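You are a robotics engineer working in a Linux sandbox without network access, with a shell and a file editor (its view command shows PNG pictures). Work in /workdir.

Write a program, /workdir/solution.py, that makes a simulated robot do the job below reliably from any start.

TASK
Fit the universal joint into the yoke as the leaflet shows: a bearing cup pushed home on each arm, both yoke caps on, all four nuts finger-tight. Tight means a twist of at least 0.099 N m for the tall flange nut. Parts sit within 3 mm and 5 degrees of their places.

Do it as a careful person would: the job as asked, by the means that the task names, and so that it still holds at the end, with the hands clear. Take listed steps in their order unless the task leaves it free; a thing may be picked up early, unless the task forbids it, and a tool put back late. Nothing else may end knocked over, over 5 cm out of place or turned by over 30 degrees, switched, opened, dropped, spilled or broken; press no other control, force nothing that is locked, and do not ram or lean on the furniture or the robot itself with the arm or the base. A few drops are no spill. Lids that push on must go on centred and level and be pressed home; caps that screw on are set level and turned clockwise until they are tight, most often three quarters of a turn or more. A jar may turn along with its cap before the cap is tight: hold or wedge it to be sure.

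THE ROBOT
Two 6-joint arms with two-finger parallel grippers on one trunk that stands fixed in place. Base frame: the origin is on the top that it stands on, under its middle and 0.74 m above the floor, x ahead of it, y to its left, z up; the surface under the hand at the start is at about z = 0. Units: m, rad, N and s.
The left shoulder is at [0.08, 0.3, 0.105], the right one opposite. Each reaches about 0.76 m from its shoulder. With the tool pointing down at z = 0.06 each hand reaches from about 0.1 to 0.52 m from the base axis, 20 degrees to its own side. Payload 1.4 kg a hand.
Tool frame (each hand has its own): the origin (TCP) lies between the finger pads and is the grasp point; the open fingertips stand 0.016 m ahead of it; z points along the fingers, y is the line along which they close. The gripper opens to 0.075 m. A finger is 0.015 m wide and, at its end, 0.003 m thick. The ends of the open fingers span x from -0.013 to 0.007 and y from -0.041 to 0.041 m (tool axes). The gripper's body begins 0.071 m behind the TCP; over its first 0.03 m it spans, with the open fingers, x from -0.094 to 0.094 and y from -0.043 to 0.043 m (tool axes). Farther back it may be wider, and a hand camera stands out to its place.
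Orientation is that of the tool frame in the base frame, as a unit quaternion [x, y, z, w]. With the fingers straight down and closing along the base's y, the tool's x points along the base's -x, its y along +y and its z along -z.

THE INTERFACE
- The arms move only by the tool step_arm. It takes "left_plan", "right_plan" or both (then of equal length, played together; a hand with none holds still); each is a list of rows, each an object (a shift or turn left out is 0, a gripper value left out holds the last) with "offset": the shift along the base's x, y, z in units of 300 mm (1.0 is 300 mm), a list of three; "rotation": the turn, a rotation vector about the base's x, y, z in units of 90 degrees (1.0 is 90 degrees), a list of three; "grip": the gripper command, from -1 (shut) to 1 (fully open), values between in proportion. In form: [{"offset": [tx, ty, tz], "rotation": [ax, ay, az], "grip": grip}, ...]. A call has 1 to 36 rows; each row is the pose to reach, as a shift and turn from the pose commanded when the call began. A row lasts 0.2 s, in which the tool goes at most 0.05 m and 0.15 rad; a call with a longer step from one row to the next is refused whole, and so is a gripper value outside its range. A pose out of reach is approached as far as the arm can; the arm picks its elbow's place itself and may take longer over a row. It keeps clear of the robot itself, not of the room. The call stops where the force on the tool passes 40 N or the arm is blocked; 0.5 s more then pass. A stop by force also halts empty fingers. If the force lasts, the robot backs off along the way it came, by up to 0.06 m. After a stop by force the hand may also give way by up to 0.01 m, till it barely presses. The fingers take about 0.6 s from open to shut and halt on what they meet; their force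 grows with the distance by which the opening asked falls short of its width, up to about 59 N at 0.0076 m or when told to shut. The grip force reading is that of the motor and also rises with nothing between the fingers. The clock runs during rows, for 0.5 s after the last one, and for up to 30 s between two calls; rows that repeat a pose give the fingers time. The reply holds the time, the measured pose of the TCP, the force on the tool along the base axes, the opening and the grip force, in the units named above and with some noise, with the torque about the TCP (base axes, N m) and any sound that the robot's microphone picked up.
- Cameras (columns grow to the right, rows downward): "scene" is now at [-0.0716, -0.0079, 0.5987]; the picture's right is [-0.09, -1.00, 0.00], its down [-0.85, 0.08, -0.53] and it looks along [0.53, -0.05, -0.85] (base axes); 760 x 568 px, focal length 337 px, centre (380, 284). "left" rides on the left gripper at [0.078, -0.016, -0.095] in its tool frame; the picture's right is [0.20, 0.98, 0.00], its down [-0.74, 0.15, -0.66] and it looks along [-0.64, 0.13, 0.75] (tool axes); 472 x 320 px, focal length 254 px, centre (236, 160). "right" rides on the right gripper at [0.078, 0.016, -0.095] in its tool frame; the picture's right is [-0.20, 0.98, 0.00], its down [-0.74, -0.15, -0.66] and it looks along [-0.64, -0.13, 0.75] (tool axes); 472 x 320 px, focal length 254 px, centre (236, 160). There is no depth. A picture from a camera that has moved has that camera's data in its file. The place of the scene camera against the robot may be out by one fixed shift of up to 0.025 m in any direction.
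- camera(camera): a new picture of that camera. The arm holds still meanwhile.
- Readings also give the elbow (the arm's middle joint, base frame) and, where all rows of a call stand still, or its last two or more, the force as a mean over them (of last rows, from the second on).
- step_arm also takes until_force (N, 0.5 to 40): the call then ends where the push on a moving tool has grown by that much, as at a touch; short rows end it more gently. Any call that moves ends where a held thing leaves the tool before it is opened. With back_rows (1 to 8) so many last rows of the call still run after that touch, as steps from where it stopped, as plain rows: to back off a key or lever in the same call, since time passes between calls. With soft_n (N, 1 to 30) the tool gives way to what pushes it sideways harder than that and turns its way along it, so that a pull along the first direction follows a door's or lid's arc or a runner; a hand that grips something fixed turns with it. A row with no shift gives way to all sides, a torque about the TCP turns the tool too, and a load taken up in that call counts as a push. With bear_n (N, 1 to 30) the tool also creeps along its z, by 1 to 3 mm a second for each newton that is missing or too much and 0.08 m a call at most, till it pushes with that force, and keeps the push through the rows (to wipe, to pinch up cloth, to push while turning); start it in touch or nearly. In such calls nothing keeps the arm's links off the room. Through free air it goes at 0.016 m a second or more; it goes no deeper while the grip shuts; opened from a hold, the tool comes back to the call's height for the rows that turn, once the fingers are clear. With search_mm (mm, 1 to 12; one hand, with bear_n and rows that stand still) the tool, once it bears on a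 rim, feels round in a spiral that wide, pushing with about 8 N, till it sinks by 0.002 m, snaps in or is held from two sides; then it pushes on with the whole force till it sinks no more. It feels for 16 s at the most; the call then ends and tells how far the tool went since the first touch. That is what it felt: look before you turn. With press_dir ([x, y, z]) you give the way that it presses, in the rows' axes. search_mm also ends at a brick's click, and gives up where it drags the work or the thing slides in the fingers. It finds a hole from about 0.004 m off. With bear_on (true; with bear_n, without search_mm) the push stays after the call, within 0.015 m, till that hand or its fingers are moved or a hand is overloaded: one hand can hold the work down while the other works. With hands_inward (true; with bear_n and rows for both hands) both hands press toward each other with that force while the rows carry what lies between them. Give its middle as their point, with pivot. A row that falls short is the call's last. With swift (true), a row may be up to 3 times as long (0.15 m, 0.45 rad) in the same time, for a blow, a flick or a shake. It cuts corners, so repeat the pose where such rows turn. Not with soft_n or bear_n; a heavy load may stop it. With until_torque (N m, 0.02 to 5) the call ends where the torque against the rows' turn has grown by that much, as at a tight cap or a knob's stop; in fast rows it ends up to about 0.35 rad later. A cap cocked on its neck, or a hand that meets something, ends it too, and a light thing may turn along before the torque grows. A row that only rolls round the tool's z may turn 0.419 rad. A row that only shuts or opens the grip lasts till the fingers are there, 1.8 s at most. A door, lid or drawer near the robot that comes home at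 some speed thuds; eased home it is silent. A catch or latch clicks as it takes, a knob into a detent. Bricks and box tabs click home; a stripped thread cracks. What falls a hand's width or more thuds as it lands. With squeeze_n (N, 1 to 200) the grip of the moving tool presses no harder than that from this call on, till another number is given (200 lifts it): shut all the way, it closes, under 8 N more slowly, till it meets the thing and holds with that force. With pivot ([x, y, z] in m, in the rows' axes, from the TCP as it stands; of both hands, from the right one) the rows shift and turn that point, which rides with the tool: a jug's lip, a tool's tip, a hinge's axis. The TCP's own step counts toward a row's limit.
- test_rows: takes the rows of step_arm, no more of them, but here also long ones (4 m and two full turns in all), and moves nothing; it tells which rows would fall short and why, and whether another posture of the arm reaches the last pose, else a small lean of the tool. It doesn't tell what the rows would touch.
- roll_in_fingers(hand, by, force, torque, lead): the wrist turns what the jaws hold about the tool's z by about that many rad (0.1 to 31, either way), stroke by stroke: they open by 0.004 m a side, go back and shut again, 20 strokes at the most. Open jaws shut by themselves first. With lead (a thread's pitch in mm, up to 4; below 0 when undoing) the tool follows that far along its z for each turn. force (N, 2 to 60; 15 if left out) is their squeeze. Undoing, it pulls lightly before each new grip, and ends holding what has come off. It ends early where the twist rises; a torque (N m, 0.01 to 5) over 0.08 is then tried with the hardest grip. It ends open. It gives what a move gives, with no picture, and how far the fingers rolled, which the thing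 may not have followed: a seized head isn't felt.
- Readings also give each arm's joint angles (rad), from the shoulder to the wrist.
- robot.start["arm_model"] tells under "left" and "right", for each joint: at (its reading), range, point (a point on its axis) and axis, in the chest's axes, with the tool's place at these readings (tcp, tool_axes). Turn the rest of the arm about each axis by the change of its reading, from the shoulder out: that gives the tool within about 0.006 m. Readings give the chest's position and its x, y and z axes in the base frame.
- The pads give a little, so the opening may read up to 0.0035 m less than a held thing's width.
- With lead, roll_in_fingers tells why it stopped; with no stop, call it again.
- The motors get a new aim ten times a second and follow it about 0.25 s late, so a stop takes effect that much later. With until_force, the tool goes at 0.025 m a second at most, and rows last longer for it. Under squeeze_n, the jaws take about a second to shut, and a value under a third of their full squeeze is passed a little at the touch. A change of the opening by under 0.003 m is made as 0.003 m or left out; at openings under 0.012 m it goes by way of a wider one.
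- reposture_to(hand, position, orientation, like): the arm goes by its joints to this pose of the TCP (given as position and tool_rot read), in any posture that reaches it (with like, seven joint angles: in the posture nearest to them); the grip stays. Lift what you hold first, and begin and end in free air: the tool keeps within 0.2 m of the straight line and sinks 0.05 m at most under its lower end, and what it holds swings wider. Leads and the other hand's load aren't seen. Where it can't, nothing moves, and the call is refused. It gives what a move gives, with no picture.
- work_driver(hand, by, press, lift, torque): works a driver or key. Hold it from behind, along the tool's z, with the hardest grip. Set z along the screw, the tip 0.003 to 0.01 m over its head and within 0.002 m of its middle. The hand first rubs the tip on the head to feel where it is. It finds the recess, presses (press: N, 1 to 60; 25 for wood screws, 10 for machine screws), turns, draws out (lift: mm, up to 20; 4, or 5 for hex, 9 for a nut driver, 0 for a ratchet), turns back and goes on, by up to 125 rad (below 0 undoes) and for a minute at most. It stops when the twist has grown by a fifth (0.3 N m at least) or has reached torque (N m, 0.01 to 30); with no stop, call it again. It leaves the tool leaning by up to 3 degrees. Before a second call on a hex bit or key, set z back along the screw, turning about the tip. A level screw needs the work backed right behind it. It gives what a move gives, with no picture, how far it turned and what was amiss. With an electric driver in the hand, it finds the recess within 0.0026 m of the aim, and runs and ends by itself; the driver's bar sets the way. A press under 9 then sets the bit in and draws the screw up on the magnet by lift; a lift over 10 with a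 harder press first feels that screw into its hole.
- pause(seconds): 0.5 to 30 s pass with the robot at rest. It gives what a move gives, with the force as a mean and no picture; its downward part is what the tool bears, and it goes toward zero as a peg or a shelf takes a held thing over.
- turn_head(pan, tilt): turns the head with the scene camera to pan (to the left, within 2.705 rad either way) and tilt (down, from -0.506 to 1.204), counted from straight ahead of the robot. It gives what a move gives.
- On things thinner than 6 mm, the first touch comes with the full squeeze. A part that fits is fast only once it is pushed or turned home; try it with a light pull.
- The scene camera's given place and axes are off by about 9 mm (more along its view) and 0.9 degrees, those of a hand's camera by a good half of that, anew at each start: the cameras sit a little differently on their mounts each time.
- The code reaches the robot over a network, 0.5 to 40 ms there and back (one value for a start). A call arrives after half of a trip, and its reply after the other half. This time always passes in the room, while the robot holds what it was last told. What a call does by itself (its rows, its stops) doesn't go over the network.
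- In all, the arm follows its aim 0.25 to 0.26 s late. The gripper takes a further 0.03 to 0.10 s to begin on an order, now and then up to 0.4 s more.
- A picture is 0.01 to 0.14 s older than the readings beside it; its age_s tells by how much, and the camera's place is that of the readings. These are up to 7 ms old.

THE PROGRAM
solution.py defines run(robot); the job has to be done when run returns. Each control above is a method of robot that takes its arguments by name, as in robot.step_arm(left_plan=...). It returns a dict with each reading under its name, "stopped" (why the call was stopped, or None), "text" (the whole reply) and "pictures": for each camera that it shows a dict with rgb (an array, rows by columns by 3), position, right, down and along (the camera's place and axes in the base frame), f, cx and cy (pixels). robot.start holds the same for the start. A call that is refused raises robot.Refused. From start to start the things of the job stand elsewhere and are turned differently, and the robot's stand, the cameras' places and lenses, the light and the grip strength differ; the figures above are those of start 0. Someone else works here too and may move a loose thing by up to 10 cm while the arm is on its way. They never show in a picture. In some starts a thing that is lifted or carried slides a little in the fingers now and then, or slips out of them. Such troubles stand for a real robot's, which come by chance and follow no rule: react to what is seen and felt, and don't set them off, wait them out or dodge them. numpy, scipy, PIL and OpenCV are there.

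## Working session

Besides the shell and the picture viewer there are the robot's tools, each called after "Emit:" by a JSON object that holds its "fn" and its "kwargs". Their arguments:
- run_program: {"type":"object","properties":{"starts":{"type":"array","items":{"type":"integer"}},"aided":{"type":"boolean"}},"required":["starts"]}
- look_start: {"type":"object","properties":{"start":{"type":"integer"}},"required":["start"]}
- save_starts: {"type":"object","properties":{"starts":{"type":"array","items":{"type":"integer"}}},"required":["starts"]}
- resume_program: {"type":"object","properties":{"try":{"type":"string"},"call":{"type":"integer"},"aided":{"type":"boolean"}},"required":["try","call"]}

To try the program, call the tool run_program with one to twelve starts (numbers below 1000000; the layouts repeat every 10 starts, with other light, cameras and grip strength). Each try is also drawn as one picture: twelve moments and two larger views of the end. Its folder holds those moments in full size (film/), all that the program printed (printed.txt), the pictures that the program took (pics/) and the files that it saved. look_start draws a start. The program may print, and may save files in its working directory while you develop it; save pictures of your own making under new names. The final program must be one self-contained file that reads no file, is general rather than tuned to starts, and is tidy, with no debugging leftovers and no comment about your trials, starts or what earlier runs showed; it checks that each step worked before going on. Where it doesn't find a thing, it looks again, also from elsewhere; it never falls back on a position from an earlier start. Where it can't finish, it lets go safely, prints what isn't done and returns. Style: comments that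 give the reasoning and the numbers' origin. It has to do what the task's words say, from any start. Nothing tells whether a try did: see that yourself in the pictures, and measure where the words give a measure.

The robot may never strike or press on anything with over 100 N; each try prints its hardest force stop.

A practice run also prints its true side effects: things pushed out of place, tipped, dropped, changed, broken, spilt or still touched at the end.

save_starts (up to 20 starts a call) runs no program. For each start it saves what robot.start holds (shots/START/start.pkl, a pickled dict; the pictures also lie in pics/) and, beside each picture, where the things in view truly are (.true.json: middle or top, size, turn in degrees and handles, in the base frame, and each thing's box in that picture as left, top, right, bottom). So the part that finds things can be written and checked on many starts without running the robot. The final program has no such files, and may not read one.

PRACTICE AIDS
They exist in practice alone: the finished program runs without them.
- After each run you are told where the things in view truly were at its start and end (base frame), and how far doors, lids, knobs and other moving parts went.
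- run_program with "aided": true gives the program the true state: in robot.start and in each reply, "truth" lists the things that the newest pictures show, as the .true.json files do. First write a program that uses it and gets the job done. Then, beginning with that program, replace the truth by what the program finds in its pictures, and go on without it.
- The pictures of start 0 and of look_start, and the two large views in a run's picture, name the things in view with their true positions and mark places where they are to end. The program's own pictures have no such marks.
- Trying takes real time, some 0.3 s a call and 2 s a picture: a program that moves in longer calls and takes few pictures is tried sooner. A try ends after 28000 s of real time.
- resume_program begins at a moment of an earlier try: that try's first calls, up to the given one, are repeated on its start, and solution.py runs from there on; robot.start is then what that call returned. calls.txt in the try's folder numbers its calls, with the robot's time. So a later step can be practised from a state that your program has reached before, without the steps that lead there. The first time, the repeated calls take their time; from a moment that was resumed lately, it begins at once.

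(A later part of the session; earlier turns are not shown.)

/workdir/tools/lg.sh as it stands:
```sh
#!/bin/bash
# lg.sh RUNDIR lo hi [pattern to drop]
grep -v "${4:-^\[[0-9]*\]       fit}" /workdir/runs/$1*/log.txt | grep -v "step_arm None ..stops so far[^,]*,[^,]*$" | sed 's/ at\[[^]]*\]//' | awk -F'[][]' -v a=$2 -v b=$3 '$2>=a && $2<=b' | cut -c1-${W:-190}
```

Emit:
{"fn": "run_program", "kwargs": {"starts": [10,13,12,16], "aided": true}}

```text
start 10: the program ran to its end; ended at 2119 s after 1011 calls; force stops 0; side effects: none; picture: runs/035_start10/film.png
truly, at the start (base frame, m): new joint spider middle [0.285, 0.007, 0.012], turned 167.0 degrees; bearing cup middle [0.314, -0.264, 0.022], turned -36.0 degrees; bearing cup middle [0.36, -0.296, 0.022], turned -36.0 degrees; bearing cup middle [0.405, -0.329, 0.022], turned -36.0 degrees; bearing cup middle [0.45, -0.362, 0.022], turned -36.0 degrees; yoke cap middle [0.217, 0.09, 0.01], turned -96.0 degrees; yoke cap middle [0.175, 0.16, 0.01], turned 166.0 degrees; tall flange nut middle [0.385, -0.044, 0.007], turned 90.0 degrees; tall flange nut middle [0.409, -0.232, 0.007], turned 94.0 degrees; tall flange nut middle [0.159, -0.143, 0.007], turned 134.0 degrees; tall flange nut middle [0.328, -0.377, 0.015], turned 149.0 degrees; joint parts board middle [0.364, -0.339, 0.008], turned -36.0 degrees; scrap tray middle [0.555, -0.449, 0.015], turned -45.0 degrees; universal joint leaflet middle [0.463, 0.071, 0.133], turned -46.0 degrees; new float middle [0.619, -0.569, 0.01], turned -45.0 degrees; brown float middle [0.682, -0.506, 0.01], turned -45.0 degrees
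truly, at the end (base frame, m): new joint spider middle [0.227, -0.12, 0.066], turned 135.0 degrees; bearing cup middle [0.25, -0.144, 0.066], turned 45.0 degrees; bearing cup middle [0.204, -0.143, 0.066], turned -45.0 degrees; bearing cup middle [0.25, -0.097, 0.066], turned 135.0 degrees; bearing cup middle [0.204, -0.097, 0.066], turned -135.0 degrees; yoke cap middle [0.25, -0.143, 0.076], turned -135.0 degrees; yoke cap middle [0.203, -0.096, 0.076], turned -135.0 degrees; tall flange nut middle [0.233, -0.16, 0.092], turned 28.0 degrees; tall flange nut middle [0.187, -0.113, 0.092], turned 149.0 degrees; tall flange nut middle [0.159, -0.143, 0.007], turned 134.0 degrees; tall flange nut middle [0.266, -0.127, 0.092], turned 48.0 degrees; joint parts board middle [0.364, -0.339, 0.008], turned -36.0 degrees; scrap tray middle [0.555, -0.449, 0.015], turned -45.0 degrees; new float middle [0.619, -0.569, 0.01], turned -45.0 degrees; brown float middle [0.682, -0.506, 0.01], turned -45.0 degrees; universal joint leaflet middle [0.463, 0.071, 0.133], turned -46.0 degrees
Working on the cup of the first saddle: the cup is no longer where it was.
Working on the third nut: there is no clear way.
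Working on the third nut: the nut is no longer where it was.
Working on the fourth nut: the nut is no longer where it was.
Working on the fourth nut: there is no way to take the nut.
Working on the fourth nut: there is no clear way.
Working on the fourth nut: there is no way to take the nut.
Stopped: no nut is to be found.
Not done: the fourth nut.

start 13: the program ran to its end; ended at 1362 s after 704 calls; force stops 0; side effects: none; picture: runs/035_start13/film.png
truly, at the start (base frame, m): new joint spider middle [0.191, -0.35, 0.012], turned 131.0 degrees; bearing cup middle [0.369, -0.311, 0.022], turned -46.0 degrees; bearing cup middle [0.408, -0.351, 0.022], turned -46.0 degrees; bearing cup middle [0.447, -0.391, 0.022], turned -46.0 degrees; bearing cup middle [0.486, -0.431, 0.022], turned -46.0 degrees; yoke cap middle [0.312, -0.079, 0.01], turned -154.0 degrees; yoke cap middle [0.034, 0.156, 0.01], turned -102.0 degrees; tall flange nut middle [0.216, -0.048, 0.007], turned -128.0 degrees; tall flange nut middle [0.397, -0.172, 0.007], turned 83.0 degrees; tall flange nut middle [0.546, -0.309, 0.007], turned -164.0 degrees; joint parts board middle [0.405, -0.394, 0.008], turned -46.0 degrees; scrap tray middle [0.555, -0.52, 0.015], turned -45.0 degrees; universal joint leaflet middle [0.484, 0.036, 0.133], turned -39.0 degrees; brown float middle [0.682, -0.576, 0.01], turned -45.0 degrees; new float middle [0.619, -0.64, 0.01], turned -45.0 degrees
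truly, at the end (base frame, m): new joint spider middle [0.227, -0.191, 0.066], turned 135.0 degrees; bearing cup middle [0.25, -0.215, 0.066], turned 45.0 degrees; bearing cup middle [0.204, -0.214, 0.066], turned -45.0 degrees; bearing cup middle [0.204, -0.168, 0.066], turned -135.0 degrees; bearing cup middle [0.25, -0.168, 0.066], turned 135.0 degrees; yoke cap middle [0.25, -0.214, 0.076], turned -136.0 degrees; yoke cap middle [0.034, 0.156, 0.01], turned -102.0 degrees; tall flange nut middle [0.308, -0.444, 0.007], turned -7.0 degrees; tall flange nut middle [0.216, -0.048, 0.007], turned -128.0 degrees; tall flange nut middle [0.397, -0.172, 0.007], turned 83.0 degrees; tall flange nut middle [0.546, -0.309, 0.007], turned -164.0 degrees; joint parts board middle [0.406, -0.394, 0.008], turned -46.0 degrees; scrap tray middle [0.555, -0.52, 0.015], turned -45.0 degrees; new float middle [0.619, -0.64, 0.01], turned -45.0 degrees; universal joint leaflet middle [0.484, 0.036, 0.133], turned -39.0 degrees; brown float middle [0.682, -0.576, 0.01], turned -45.0 degrees
Working on the spider: the fingers did not close on the spider as they should.
Working on the cup of the first saddle: the cup of the first saddle does not go in.
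Working on the cup of the first saddle: the cup of the first saddle does not go in.
Working on the cup of the first saddle: there is no clear way.
Working on the cup of the first saddle: there is no clear way.
Working on the cup of the second saddle: stopped in row 14 (right hand): the held thing left the tool; the commanded pose is now the measured one.
Working on the cup of the second saddle: the cup has slipped out of the fingers.
Working on the cup of the second saddle: the cup of the second saddle is not in its place.
Working on the cup of the second saddle: a straight move is out of reach.
Working on the cup of the second saddle: there is no clear way.
Working on the cup of the second saddle: there is no way to take the cup.
Working on the cup of the second free arm: stopped in row 15 (left hand): the held thing left the tool; the commanded pose is now the measured one.
Working on the cup of the second free arm: the cup has slipped out of the fingers.
Working on the cup of the second free arm: stopped in row 1 (left hand): the held thing left the tool; the commanded pose is now the measured one.
Working on the second cap: out of reach.
Working on the second cap: out of reach.
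Working on the second cap: out of reach.
Working on the second cap: out of reach.
Working on the second cap: out of reach.
Working on the second cap: out of reach.
Working on the second cap: out of reach.
Working on the second cap: out of reach.
Working on the second cap: out of reach.
Working on the second cap: out of reach.
Working on the second cap: out of reach.
Working on the second cap: out of reach.
Working on the second cap: out of reach.
Working on the second cap: out of reach.
Working on the second cap: out of reach.
Working on the second cap: out of reach.
Stopped: the second cap takes too many steps.
Not done: the second cap, the first nut, the second nut, the third nut, the fourth nut.

start 12: the program ran to its end; ended at 2195 s after 1169 calls; force stops 0; side effects: none; picture: runs/035_start12/film.png
truly, at the start (base frame, m): new joint spider middle [0.154, 0.006, 0.012], turned -22.0 degrees; bearing cup middle [0.225, -0.27, 0.022], turned -94.0 degrees; bearing cup middle [0.221, -0.326, 0.022], turned -94.0 degrees; bearing cup middle [0.217, -0.382, 0.022], turned -94.0 degrees; yoke cap middle [0.359, 0.048, 0.01], turned 4.0 degrees; yoke cap middle [0.148, 0.163, 0.01], turned -8.0 degrees; tall flange nut middle [0.327, -0.086, 0.017], turned 103.0 degrees; tall flange nut middle [0.28, -0.38, 0.007], turned 33.0 degrees; tall flange nut middle [0.363, -0.105, 0.007], turned -75.0 degrees; tall flange nut middle [0.259, -0.197, 0.007], turned -156.0 degrees; joint parts board middle [0.187, -0.352, 0.008], turned -94.0 degrees; universal joint leaflet middle [0.571, -0.068, 0.133], turned -98.0 degrees; scrap tray middle [0.275, -0.56, 0.015], turned -90.0 degrees; brown float middle [0.325, -0.69, 0.01], turned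 -90.0 degrees; new float middle [0.235, -0.69, 0.01], turned -90.0 degrees
truly, at the end (base frame, m): new joint spider middle [0.276, -0.095, 0.066], turned 0.0 degrees; bearing cup middle [0.243, -0.095, 0.066], turned -90.0 degrees; bearing cup middle [0.275, -0.128, 0.066], turned 0.0 degrees; bearing cup middle [0.308, -0.095, 0.066], turned 90.0 degrees; bearing cup middle [0.275, -0.062, 0.066], turned 180.0 degrees; yoke cap middle [0.275, -0.127, 0.076], turned 0.0 degrees; yoke cap middle [0.275, -0.062, 0.076], turned 179.0 degrees; tall flange nut middle [0.298, -0.062, 0.092], turned 103.0 degrees; tall flange nut middle [0.298, -0.128, 0.092], turned 90.0 degrees; tall flange nut middle [0.252, -0.128, 0.092], turned -138.0 degrees; tall flange nut middle [0.252, -0.062, 0.092], turned -157.0 degrees; scrap tray middle [0.275, -0.56, 0.015], turned -90.0 degrees; joint parts board middle [0.187, -0.353, 0.008], turned -94.0 degrees; brown float middle [0.325, -0.69, 0.01], turned -90.0 degrees; new float middle [0.235, -0.69, 0.01], turned -90.0 degrees; universal joint leaflet middle [0.571, -0.068, 0.133], turned -98.0 degrees
Working on the cup of the second free arm: the cup is no longer where it was.
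Working on the first nut: the nut is no longer where it was.
Working on the first nut: there is no way to take the nut.
Working on the fourth nut: the nut is no longer where it was.
Working on the fourth nut: the nut is no longer where it was.
The joint is fitted and the nuts are tight.

start 16: the program ran to its end; ended at 1641 s after 947 calls; force stops 0; side effects: none; picture: runs/035_start16/film.png
truly, at the start (base frame, m): new joint spider middle [0.347, -0.018, 0.012], turned 107.0 degrees; bearing cup middle [0.297, -0.362, 0.022], turned -88.0 degrees; bearing cup middle [0.299, -0.418, 0.022], turned -88.0 degrees; bearing cup middle [0.3, -0.474, 0.022], turned -88.0 degrees; bearing cup middle [0.302, -0.53, 0.022], turned -88.0 degrees; yoke cap middle [0.107, -0.103, 0.01], turned -131.0 degrees; yoke cap middle [0.072, 0.119, 0.01], turned -108.0 degrees; tall flange nut middle [-0.037, -0.474, 0.007], turned -43.0 degrees; tall flange nut middle [0.315, -0.289, 0.007], turned -118.0 degrees; tall flange nut middle [0.355, -0.232, 0.007], turned -160.0 degrees; tall flange nut middle [0.263, -0.353, 0.015], turned 134.0 degrees; scrap tray middle [0.225, -0.66, 0.015], turned -90.0 degrees; joint parts board middle [0.267, -0.447, 0.008], turned -88.0 degrees; brown float middle [0.275, -0.79, 0.01], turned -90.0 degrees
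truly, at the end (base frame, m): new joint spider middle [0.225, -0.193, 0.066], turned 90.0 degrees; bearing cup middle [0.225, -0.226, 0.066], turned 0.0 degrees; bearing cup middle [0.192, -0.194, 0.066], turned -90.0 degrees; bearing cup middle [0.258, -0.193, 0.066], turned 90.0 degrees; bearing cup middle [0.225, -0.161, 0.066], turned 180.0 degrees; yoke cap middle [0.225, -0.228, 0.076], turned -179.0 degrees; yoke cap middle [0.225, -0.162, 0.076], turned 180.0 degrees; tall flange nut middle [0.202, -0.228, 0.092], turned 43.0 degrees; tall flange nut middle [0.248, -0.228, 0.092], turned -139.0 degrees; tall flange nut middle [0.202, -0.162, 0.092], turned -137.0 degrees; tall flange nut middle [0.248, -0.162, 0.092], turned 162.0 degrees; scrap tray middle [0.225, -0.66, 0.015], turned -90.0 degrees; joint parts board middle [0.267, -0.447, 0.008], turned -88.0 degrees; new float middle [0.185, -0.79, 0.01], turned -90.0 degrees; brown float middle [0.275, -0.79, 0.01], turned -90.0 degrees
Working on the third nut: step_arm was refused: row 1 steps farther than a row can; nothing moved.
Working on the third nut: step_arm was refused: row 1 steps farther than a row can; nothing moved.
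The joint is fitted and the nuts are tight.
```

```bash
cd /workdir; grep -n "PRINT\|> achieve" runs/035_start13/log.txt | cut -c1-150 | cut -d: -f2-; W=220 tools/lg.sh 035_start13 0 130 | grep -v "glide\|travel\|open_to 0.0" | head -130
```

```text
[5] > achieve the spider t=9.8 real=12
[31] PRINT Working on the spider: the fingers did not close on the spider as they should.
[66] > achieve the cup of the first saddle t=126.6 real=118
[168] PRINT Working on the cup of the first saddle: the cup of the first saddle does not go in.
[260] PRINT Working on the cup of the first saddle: the cup of the first saddle does not go in.
[261] PRINT Working on the cup of the first saddle: there is no clear way.
[262] PRINT Working on the cup of the first saddle: there is no clear way.
[314] > achieve the cup of the second saddle t=523.9 real=600
[347] PRINT Working on the cup of the second saddle: stopped in row 14 (right hand): the held thing left the tool; the commanded pose is now the 
[348] PRINT Working on the cup of the second saddle: the cup has slipped out of the fingers.
[357] PRINT Working on the cup of the second saddle: the cup of the second saddle is not in its place.
[372] PRINT Working on the cup of the second saddle: a straight move is out of reach.
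[372] PRINT Working on the cup of the second saddle: there is no clear way.
[387] PRINT Working on the cup of the second saddle: there is no way to take the cup.
[442] > achieve the cup of the first free arm t=828.2 real=1010
[496] > achieve the cup of the second free arm t=922.0 real=1144
[528] PRINT Working on the cup of the second free arm: stopped in row 15 (left hand): the held thing left the tool; the commanded pose is now the
[529] PRINT Working on the cup of the second free arm: the cup has slipped out of the fingers.
[530] PRINT Working on the cup of the second free arm: stopped in row 1 (left hand): the held thing left the tool; the commanded pose is now the 
[607] > achieve the cup of the first saddle t=1174.7 real=1505
[609] > achieve the cup of the second saddle t=1178.2 real=1510
[611] > achieve the cup of the first free arm t=1180.5 real=1514
[613] > achieve the first cap t=1182.7 real=1517
[680] > achieve the second cap t=1292.9 real=1702
[686] PRINT Working on the second cap: out of reach.
[687] PRINT Working on the second cap: out of reach.
[688] PRINT Working on the second cap: out of reach.
[689] PRINT Working on the second cap: out of reach.
[690] PRINT Working on the second cap: out of reach.
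[691] PRINT Working on the second cap: out of reach.
[692] PRINT Working on the second cap: out of reach.
[693] PRINT Working on the second cap: out of reach.
[694] PRINT Working on the second cap: out of reach.
[695] PRINT Working on the second cap: out of reach.
[696] PRINT Working on the second cap: out of reach.
[697] PRINT Working on the second cap: out of reach.
[698] PRINT Working on the second cap: out of reach.
[699] PRINT Working on the second cap: out of reach.
[700] PRINT Working on the second cap: out of reach.
[701] PRINT Working on the second cap: out of reach.
[701] PRINT Stopped: the second cap takes too many steps.
[704] PRINT Not done: the second cap, the first nut, the second nut, the third nut, the fourth nut.
[0] > survey t=0.0 real=1
[5] < survey [243.0 -177.0 0.0 0.0 0.0 -45.1] leaflet [497.7 45.5 0.0 0.0 0.0 -40.0]
[5] > achieve the spider t=9.8 real=12
[5] > pick t=9.8 real=12
[5] > visit [300.0 -232.0 8.0] t=9.8 real=12
[5] > calibrate right t=9.8 real=12
[5] > park t=9.8 real=13
[17] < calibrate errors [-1.6 -0.7 -0.1 1.3 -2.2 -0.3 0.0 2.5 3.0 3.2 -0.0 -0.0] base [22.2 11.7 0.0] true [16.0 16.0 0.0] mount [-3.2 -4.9 2.1 -0.0 0.3 0.0] 0.95
[17] > visit [300.0 -232.0 8.0]   t=42.5 real=39
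[19] > take_in  [300.0 -232.0 8.0] t=45.3 real=41
[19]    identify  [300.0 -232.0 8.0] ->  (2.9s) 
[19] < take_in 
[19] > visit [209.8 -338.9 8.0] t=45.3 real=45
[21] > take_in  [209.8 -338.9 8.0] t=53.8 real=49
[21]    identify  [202.6 -334.7 8.0] -> spider[202.0 -338.3 12.0 0.0 0.0 40.5] truth [5 4 0] y131.0 t0 (2.5s) 
[21] < take_in 
[21]    find spider [243.0 -177.0 0.0] -> spider[202.0 -338.3 12.0 0.0 0.0 40.5] truth [5 4 0] y131.0 t0 (13.7s) 
[21]    pick spider[202.0 -338.3 12.0 0.0 0.0 40.5] truth [5 4 0] y131.0 t0 -> Choice(3.0 right w=0.016 short=None grasp[-0.0 -30.0 11.0 127.3 127.3 0.0]) (0.0s) 
[24] > confirm  spider[202.0 -338.3 12.0 0.0 0.0 40.5] truth [5 4 0] y131.0 t0 t=61.6 real=57
[24]    identify  [202.0 -338.3 12.0] -> spider[202.5 -337.7 12.0 0.0 0.0 40.6] truth [4 4 0] y131.0 t0 (2.6s) 
[24]       locate merit 1.40
[24]    relocate -> [202.5 -337.7 11.5 0.6 -0.1 40.6] (0.2s) truth [4 4 0] y131.0 t0
[26]       locate merit 1.38
[26]    relocate -> [202.5 -337.8 11.8 0.8 -0.3 40.7] (0.3s) truth [4 4 0] y131.0 t0
[28]       locate merit 1.34
[28]    relocate -> [202.4 -337.8 11.7 0.7 -0.4 40.6] (0.3s) truth [5 4 0] y131.0 t0
[29]    open_to 0 ->  (0.0s) w=19.2 g=27.6 F=[-1.8, 0.1, 1.0] M=[0.02, -0.07, -0.02]
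[31] PRINT Working on the spider: the fingers did not close on the spider as they should.
[31] > pick t=71.7 real=67
[31]    find spider [243.0 -177.0 0.0] -> spider[202.4 -337.8 12.0 0.0 0.0 40.6] truth [5 4 0] y131.0 t0 (0.0s) 
[31]    pick spider[202.4 -337.8 12.0 0.0 0.0 40.6] truth [5 4 0] y131.0 t0 -> Choice(2.6 right w=0.016 short=None grasp[30.0 0.0 11.0 0.0 180.0 0.0]) (0.0s) 
[33] > confirm  spider[202.4 -337.8 12.0 0.0 0.0 40.6] truth [5 4 0] y131.0 t0 t=76.3 real=70
[33]    identify  [202.4 -337.8 12.0] -> spider[207.0 -336.1 12.0 0.0 0.0 40.7] truth [-0 2 0] y131.0 t0 (2.3s) 
[33]       locate merit 1.47
[33]    relocate -> [207.0 -336.0 11.8 0.0 0.6 40.6] (0.2s) truth [-0 2 0] y131.0 t0
[35]       locate merit 1.46
[35]    relocate -> [207.2 -336.1 12.3 0.2 0.9 40.9] (0.2s) truth [-0 2 -0] y131.0 t0
[37]       locate merit 1.46
[37]    relocate -> [207.5 -336.3 12.4 0.2 1.1 41.0] (0.2s) truth [-1 2 -0] y131.0 t0
[38]    open_to 0 ->  (0.0s) w=15.9 g=27.9 F=[2.7, 0.1, 0.0] M=[-0.02, 0.01, -0.06]
[39]    open_to 0 ->  (0.0s) w=15.6 g=55.9 F=[-0.2, -0.8, 0.5] M=[0.0, 0.02, 0.04]
[40] > put t=87.2 real=81
[41]    watch ->  (0.3s) held[1.4 0.2 -0.6 0.2 -0.1 0.1] off seat[88.7 -135.2 -22.0] truth [0 2 -0] y131.0 t1
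[41]    put -> Choice(0.4 right w=None short=0.0  place[0.0 0.0 0.0 0.0 0.0 90.0]) (0.0s) 
[41] > insert Choice(0.4 right w=None short=0.0  place[0.0 0.0 0.0 0.0 0.0 90.0]) t=87.2 real=82
[42] > line_up Choice(0.4 right w=None short=0.0  place[0.0 0.0 0.0 0.0 0.0 90.0]) [0.0 0.0 0.7] [31.4 0.2 10.4 -0.1 179.9 0.3] t=95.7 real=92
[43]    watch ->  (0.3s) held[1.4 0.1 -0.7 0.2 -0.4 0.0] off seat[-4.0 4.6 25.0] truth [-0 2 0] y135.0 t1
[45]    watch ->  (0.3s) held[1.4 0.2 -0.8 0.2 -0.4 -0.0] off seat[-1.2 -0.3 18.5] truth [-1 2 1] y135.0 t1
[47]    watch ->  (0.3s) held[1.4 0.1 -0.7 0.1 -0.4 -0.0] off seat[0.4 0.2 18.1] truth [-0 2 -0] y135.0 t1
[49]    watch ->  (0.3s) held[1.4 0.1 -0.8 0.1 -0.4 -0.0] off seat[0.8 -0.3 14.8] truth [-0 2 0] y135.0 t1
[51]    watch ->  (0.3s) held[1.4 0.1 -0.8 0.0 -0.4 -0.1] off seat[0.8 -0.3 14.8] truth [-0 2 0] y135.0 t1
[53]    watch ->  (0.3s) held[1.4 0.1 -0.7 0.1 -0.5 0.0] off seat[0.9 0.3 15.3] truth [-1 2 1] y135.0 t1
[53] > work_in Choice(0.4 right w=None short=0.0  place[0.0 0.0 0.0 0.0 0.0 90.0]) [0.0 0.0 0.7] t=102.8 real=101
[54]    press ->  (0.0s) 0.0N miss[0.1 -0.1 1.0 -0.3 0.1 -0.1] w=15.6 g=56.0 F=[2.5, 1.7, -2.7] M=[0.07, -0.09, 0.03]
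[55]    watch ->  (0.3s) held[1.3 0.1 -0.6 0.2 -0.5 -0.1] off seat[0.1 0.0 10.4] truth [-1 2 1] y135.0 t1
[56]    press ->  (0.0s) 0.0N miss[1.4 -0.3 1.0 -0.2 0.1 -0.2] w=15.6 g=56.5 F=[-0.3, 1.0, -3.5] M=[0.09, -0.15, 0.0]
[57]    watch ->  (0.3s) held[1.4 0.1 -0.6 0.1 -0.4 0.1] off seat[0.6 1.0 5.9] truth [-1 2 0] y135.0 t1
[58]    press ->  (0.0s) 0.0N miss[0.1 -0.1 0.9 -0.2 0.4 -0.4] w=15.6 g=55.9 F=[3.8, 2.1, -1.0] M=[0.02, -0.05, -0.03]
[59]    watch ->  (0.3s) held[1.4 0.2 -0.6 0.2 -0.4 0.1] off seat[0.3 -0.1 -0.2] truth [-1 2 0] y134.0 t1
[59] < work_in -0.0002
[60]    press ->  (0.0s) 2.8N miss[0.6 1.1 -0.1 -0.0 0.0 0.2] w=15.6 g=56.1 F=[-3.3, -2.5, -4.5] M=[0.06, -0.18, 0.03]
[62] > finish t=122.1 real=115
[62] > check t=122.1 real=115
[62] > visit [243.0 -177.0 78.0] spider[243.8 -176.3 65.7 -0.4 0.2 -45.4] truth [-1 1 0] y134.0 t0 [0.0 0.0 1000.0] t=122.1 real=115
[66]       through 0.38 score 0.31 along 0.62
[66]    measure -> [243.6 -177.0 66.0 0.3 0.0 -45.6] (0.2s) off seat[0.5 0.5 0.0] truth [-1 2 -0] y134.0 t0
[66] > achieve the cup of the first saddle t=126.6 real=118
[66] > pick t=126.6 real=120
[66] > visit [391.8 -289.2 8.0] t=126.6 real=120
[68] > take_in  [391.8 -289.2 8.0] t=131.6 real=123
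[68]    identify  [409.6 -305.4 8.0] -> cup[381.8 -301.0 21.3 0.0 0.0 44.0] truth [3 6 1] y-46.0 t90 (2.8s) 
[68] < take_in 
[68]    find cup [243.0 -177.0 0.0] -> cup[381.8 -301.0 21.3 0.0 0.0 44.0] truth [3 6 1] y-46.0 t90 (3.4s) 
[68]    pick cup[381.8 -301.0 21.3 0.0 0.0 44.0] truth [3 6 1] y-46.0 t90 -> Choice(3.8 right w=0.027 short=None grasp[-9.9 0.0 11.9 169.1 0.0 61.6]) (0.3s) 
[71] > confirm  cup[381.8 -301.0 21.3 0.0 0.0 44.0] truth [3 6 1] y-46.0 t90 t=142.8 real=132
[71]    identify  [381.8 -301.0 21.3] -> cup[385.3 -298.0 21.3 0.0 0.0 44.1] truth [-0 3 1] y-46.0 t90 (2.6s) 
[71]       locate merit 1.37
[71]    relocate -> [385.3 -298.0 24.1 0.1 -0.2 44.1] (0.1s) truth [-0 3 -2] y-46.0 t90
[73]       locate merit 1.41
[73]    relocate -> [385.3 -298.4 23.6 0.2 -0.4 43.9] (0.1s) truth [-0 3 -2] y-46.0 t90
[75]       locate merit 1.38
[75]    relocate -> [385.3 -298.6 25.3 0.2 -0.4 43.9] (0.1s) truth [-0 4 -3] y-46.0 t90
[77]       locate merit 1.38
[77]    relocate -> [385.0 -298.3 25.0 0.2 -0.5 44.3] (0.1s) truth [-0 3 -3] y-46.0 t90
[78]    open_to 0 ->  (0.0s) w=26.0 g=26.7 F=[3.2, -1.9, -0.7] M=[0.0, -0.04, 0.05]
[79]    open_to 0 ->  (0.0s) w=25.9 g=44.7 F=[1.9, -1.7, 0.8] M=[-0.05, 0.04, -0.02]
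[80] > put t=154.9 real=148
[81]    watch ->  (0.2s) held[-0.1 -0.1 1.0 0.1 1.8 -0.1] off seat[-153.6 -14.6 -8.5] truth [0 2 -2] y-46.0 t90
[81]    put -> Choice(2.0 right w=None short=0.009000000000000001  place[0.0 0.0 0.0 0.0 0.0 0.0]) (0.0s) 
[81] > insert Choice(2.0 right w=None short=0.009000000000000001  place[0.0 0.0 0.0 0.0 0.0 0.0]) t=154.9 real=149
[82] > line_up Choice(2.0 right w=None short=0.009000000000000001  place[0.0 0.0 0.0 0.0 0.0 0.0]) [0.0 0.0 0.7] [-0.2 -0.1 16.5 -170.0 0.3 -58.8] t=158.7 real=153
[83]    watch ->  (0.3s) held[-0.1 0.0 0.9 0.1 1.9 -0.1] off seat[-30.3 -5.9 0.8] truth [-1 2 -0] y45.0 t88
[85]    watch ->  (0.3s) held[0.3 -0.0 0.4 0.1 1.8 -0.1] off seat[-22.6 1.0 1.1] truth [-0 2 -1] y46.0 t88
[87]    watch ->  (0.3s) held[0.6 0.0 -0.1 0.2 1.8 -0.2] off seat[-21.8 1.8 0.5] truth [-0 2 -2] y46.0 t88
[89]    watch ->  (0.3s) held[1.3 0.0 -0.9 0.2 1.7 -0.2] off seat[-20.9 1.0 1.5] truth [-0 1 -3] y46.0 t88
[91]    watch ->  (0.3s) held[1.5 0.0 -1.3 0.1 1.9 -0.2] off seat[-20.3 0.4 1.0] truth [-0 2 -3] y46.0 t88
[91] > work_in Choice(2.0 right w=None short=0.009000000000000001  place[0.0 0.0 0.0 0.0 0.0 0.0]) [0.0 0.0 0.7] t=164.5 real=161
[92]    press ->  (0.0s) 0.0N miss[2.0 -1.7 -2.3 -0.5 -0.9 0.3] w=25.9 g=44.9 F=[0.1, -1.5, -0.8] M=[0.03, -0.1, -0.08]
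[93]    watch ->  (0.6s) held[1.9 0.1 -1.7 0.1 1.9 -0.2] off seat[-16.6 -0.2 -1.6] truth [0 2 -4] y46.0 t87
[94]    press ->  (0.0s) 2.0N miss[0.4 -0.5 0.1 -0.2 -0.1 -0.3] w=25.9 g=44.9 F=[-0.6, -2.8, -1.0] M=[-0.06, -0.05, 0.03]
[95]    watch ->  (0.3s) held[2.3 -0.0 -2.2 0.1 2.0 -0.2] off seat[-16.4 0.0 1.5] truth [-1 2 -4] y45.0 t88
[96]    press ->  (0.0s) 4.0N miss[0.3 0.0 0.9 -0.2 -0.3 -0.4] w=25.9 g=44.7 F=[4.7, -6.5, -0.5] M=[0.04, 0.02, -0.01]
[97]    watch ->  (0.3s) held[2.5 -0.0 -2.5 0.1 2.1 -0.2] off seat[-16.3 0.1 1.6] truth [-1 2 -5] y45.0 t87
[97] < work_in 0.0163
[98] > line_up Choice(2.0 right w=None short=0.009000000000000001  place[0.0 0.0 0.0 0.0 0.0 0.0]) [-0.0 -0.0 1.7] [-0.2 -0.1 16.5 -170.0 0.3 -58.8] t=181.7 real=180
[99]    watch ->  (0.6s) held[0.5 0.0 0.2 0.1 2.0 -0.2] off seat[-25.3 -3.7 -1.7] truth [-1 2 -2] y45.0 t87
[101]    watch ->  (0.3s) held[0.4 0.0 0.3 0.1 2.0 -0.2] off seat[-24.1 -1.0 1.7] truth [-1 1 -1] y45.0 t88
[103]    watch ->  (0.3s) held[0.6 0.0 0.0 0.1 1.8 -0.1] off seat[-22.0 0.8 1.8] truth [-0 2 -1] y45.0 t88
[105]    watch ->  (0.3s) held[1.1 0.0 -0.6 0.1 1.8 -0.1] off seat[-20.0 1.3 3.1] truth [-0 2 -2] y45.0 t88
[107]    watch ->  (0.3s) held[1.4 0.0 -1.0 0.2 1.9 -0.2] off seat[-19.1 0.3 2.9] truth [-0 2 -3] y46.0 t88
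[109]    watch ->  (0.3s) held[1.6 0.0 -1.2 0.1 1.9 -0.2] off seat[-19.9 0.2 1.7] truth [0 2 -3] y46.0 t88
[109] > work_in Choice(2.0 right w=None short=0.009000000000000001  place[0.0 0.0 0.0 0.0 0.0 0.0]) [-0.0 -0.0 1.7] t=189.0 real=191
[110]    press ->  (0.0s) 0.0N miss[1.3 -0.9 -3.1 -0.3 -1.0 0.1] w=25.9 g=44.6 F=[0.6, -0.2, -1.4] M=[0.0, -0.06, 0.01]
[111]    watch ->  (0.3s) held[2.1 -0.1 -1.9 0.1 2.0 -0.2] off seat[-16.4 0.3 -0.5] truth [-0 2 -4] y45.0 t87
[112]    press ->  (0.0s) 2.0N miss[-0.6 -1.1 -1.5 -0.6 -0.5 0.2] w=25.9 g=44.9 F=[5.1, -4.2, -0.2] M=[0.01, 0.09, 0.02]
[113]    watch ->  (0.3s) held[2.2 0.0 -2.1 0.1 2.0 -0.1] off seat[-16.4 0.9 0.2] truth [-0 2 -5] y46.0 t87
[114]    press ->  (0.0s) 4.0N miss[0.2 -0.8 -1.2 -0.0 -0.4 -0.5] w=25.9 g=44.6 F=[1.2, -3.4, -1.9] M=[-0.03, -0.11, -0.05]
[115]    watch ->  (0.3s) held[2.5 -0.0 -2.4 0.1 2.1 -0.1] off seat[-16.3 0.3 0.7] truth [-0 2 -5] y45.0 t87
[115] < work_in 0.0163
[116] > line_up Choice(2.0 right w=None short=0.009000000000000001  place[0.0 0.0 0.0 0.0 0.0 0.0]) [-0.7 -0.7 0.7] [-0.2 -0.1 16.5 -170.0 0.3 -58.8] t=205.8 real=208
[117]    watch ->  (0.6s) held[0.6 0.0 0.1 0.1 2.0 -0.2] off seat[-25.2 -2.6 -1.7] truth [-1 2 -2] y45.0 t88
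[119]    watch ->  (0.3s) held[0.5 0.0 0.3 0.1 1.9 -0.2] off seat[-24.8 0.3 -0.6] truth [-0 2 -1] y45.0 t88
[121]    watch ->  (0.3s) held[0.5 0.0 0.2 0.1 1.9 -0.2] off seat[-23.1 2.3 0.9] truth [-1 2 -1] y45.0 t88
[123]    watch ->  (0.3s) held[0.9 0.0 -0.4 0.1 1.8 -0.2] off seat[-19.2 2.7 1.9] truth [-1 1 -2] y46.0 t88
[125]    watch ->  (0.3s) held[1.3 0.0 -0.9 0.1 1.9 -0.1] off seat[-19.5 2.2 1.9] truth [-0 1 -2] y46.0 t88
[127]    watch ->  (0.3s) held[1.6 0.0 -1.2 0.1 1.9 -0.1] off seat[-19.9 1.1 1.8] truth [-0 2 -3] y46.0 t87
[127] > work_in Choice(2.0 right w=None short=0.009000000000000001  place[0.0 0.0 0.0 0.0 0.0 0.0]) [-0.7 -0.7 0.7] t=213.1 real=220
[128]    press ->  (0.0s) 0.0N miss[2.1 -1.4 -3.0 -0.0 -0.8 -0.1] w=25.9 g=44.6 F=[-2.0, 0.2, -0.9] M=[-0.01, -0.09, 0.05]
[129]    watch ->  (0.6s) held[0.5 0.0 0.3 0.2 1.6 -0.2] off seat[-16.5 0.2 -4.6] truth [-1 2 -2] y45.0 t87
[130]    press ->  (0.0s) 2.0N miss[1.1 -0.2 -1.6 0.4 0.1 -0.6] w=25.9 g=45.9 F=[0.6, -2.0, -1.1] M=[-0.05, -0.05, 0.0]
```

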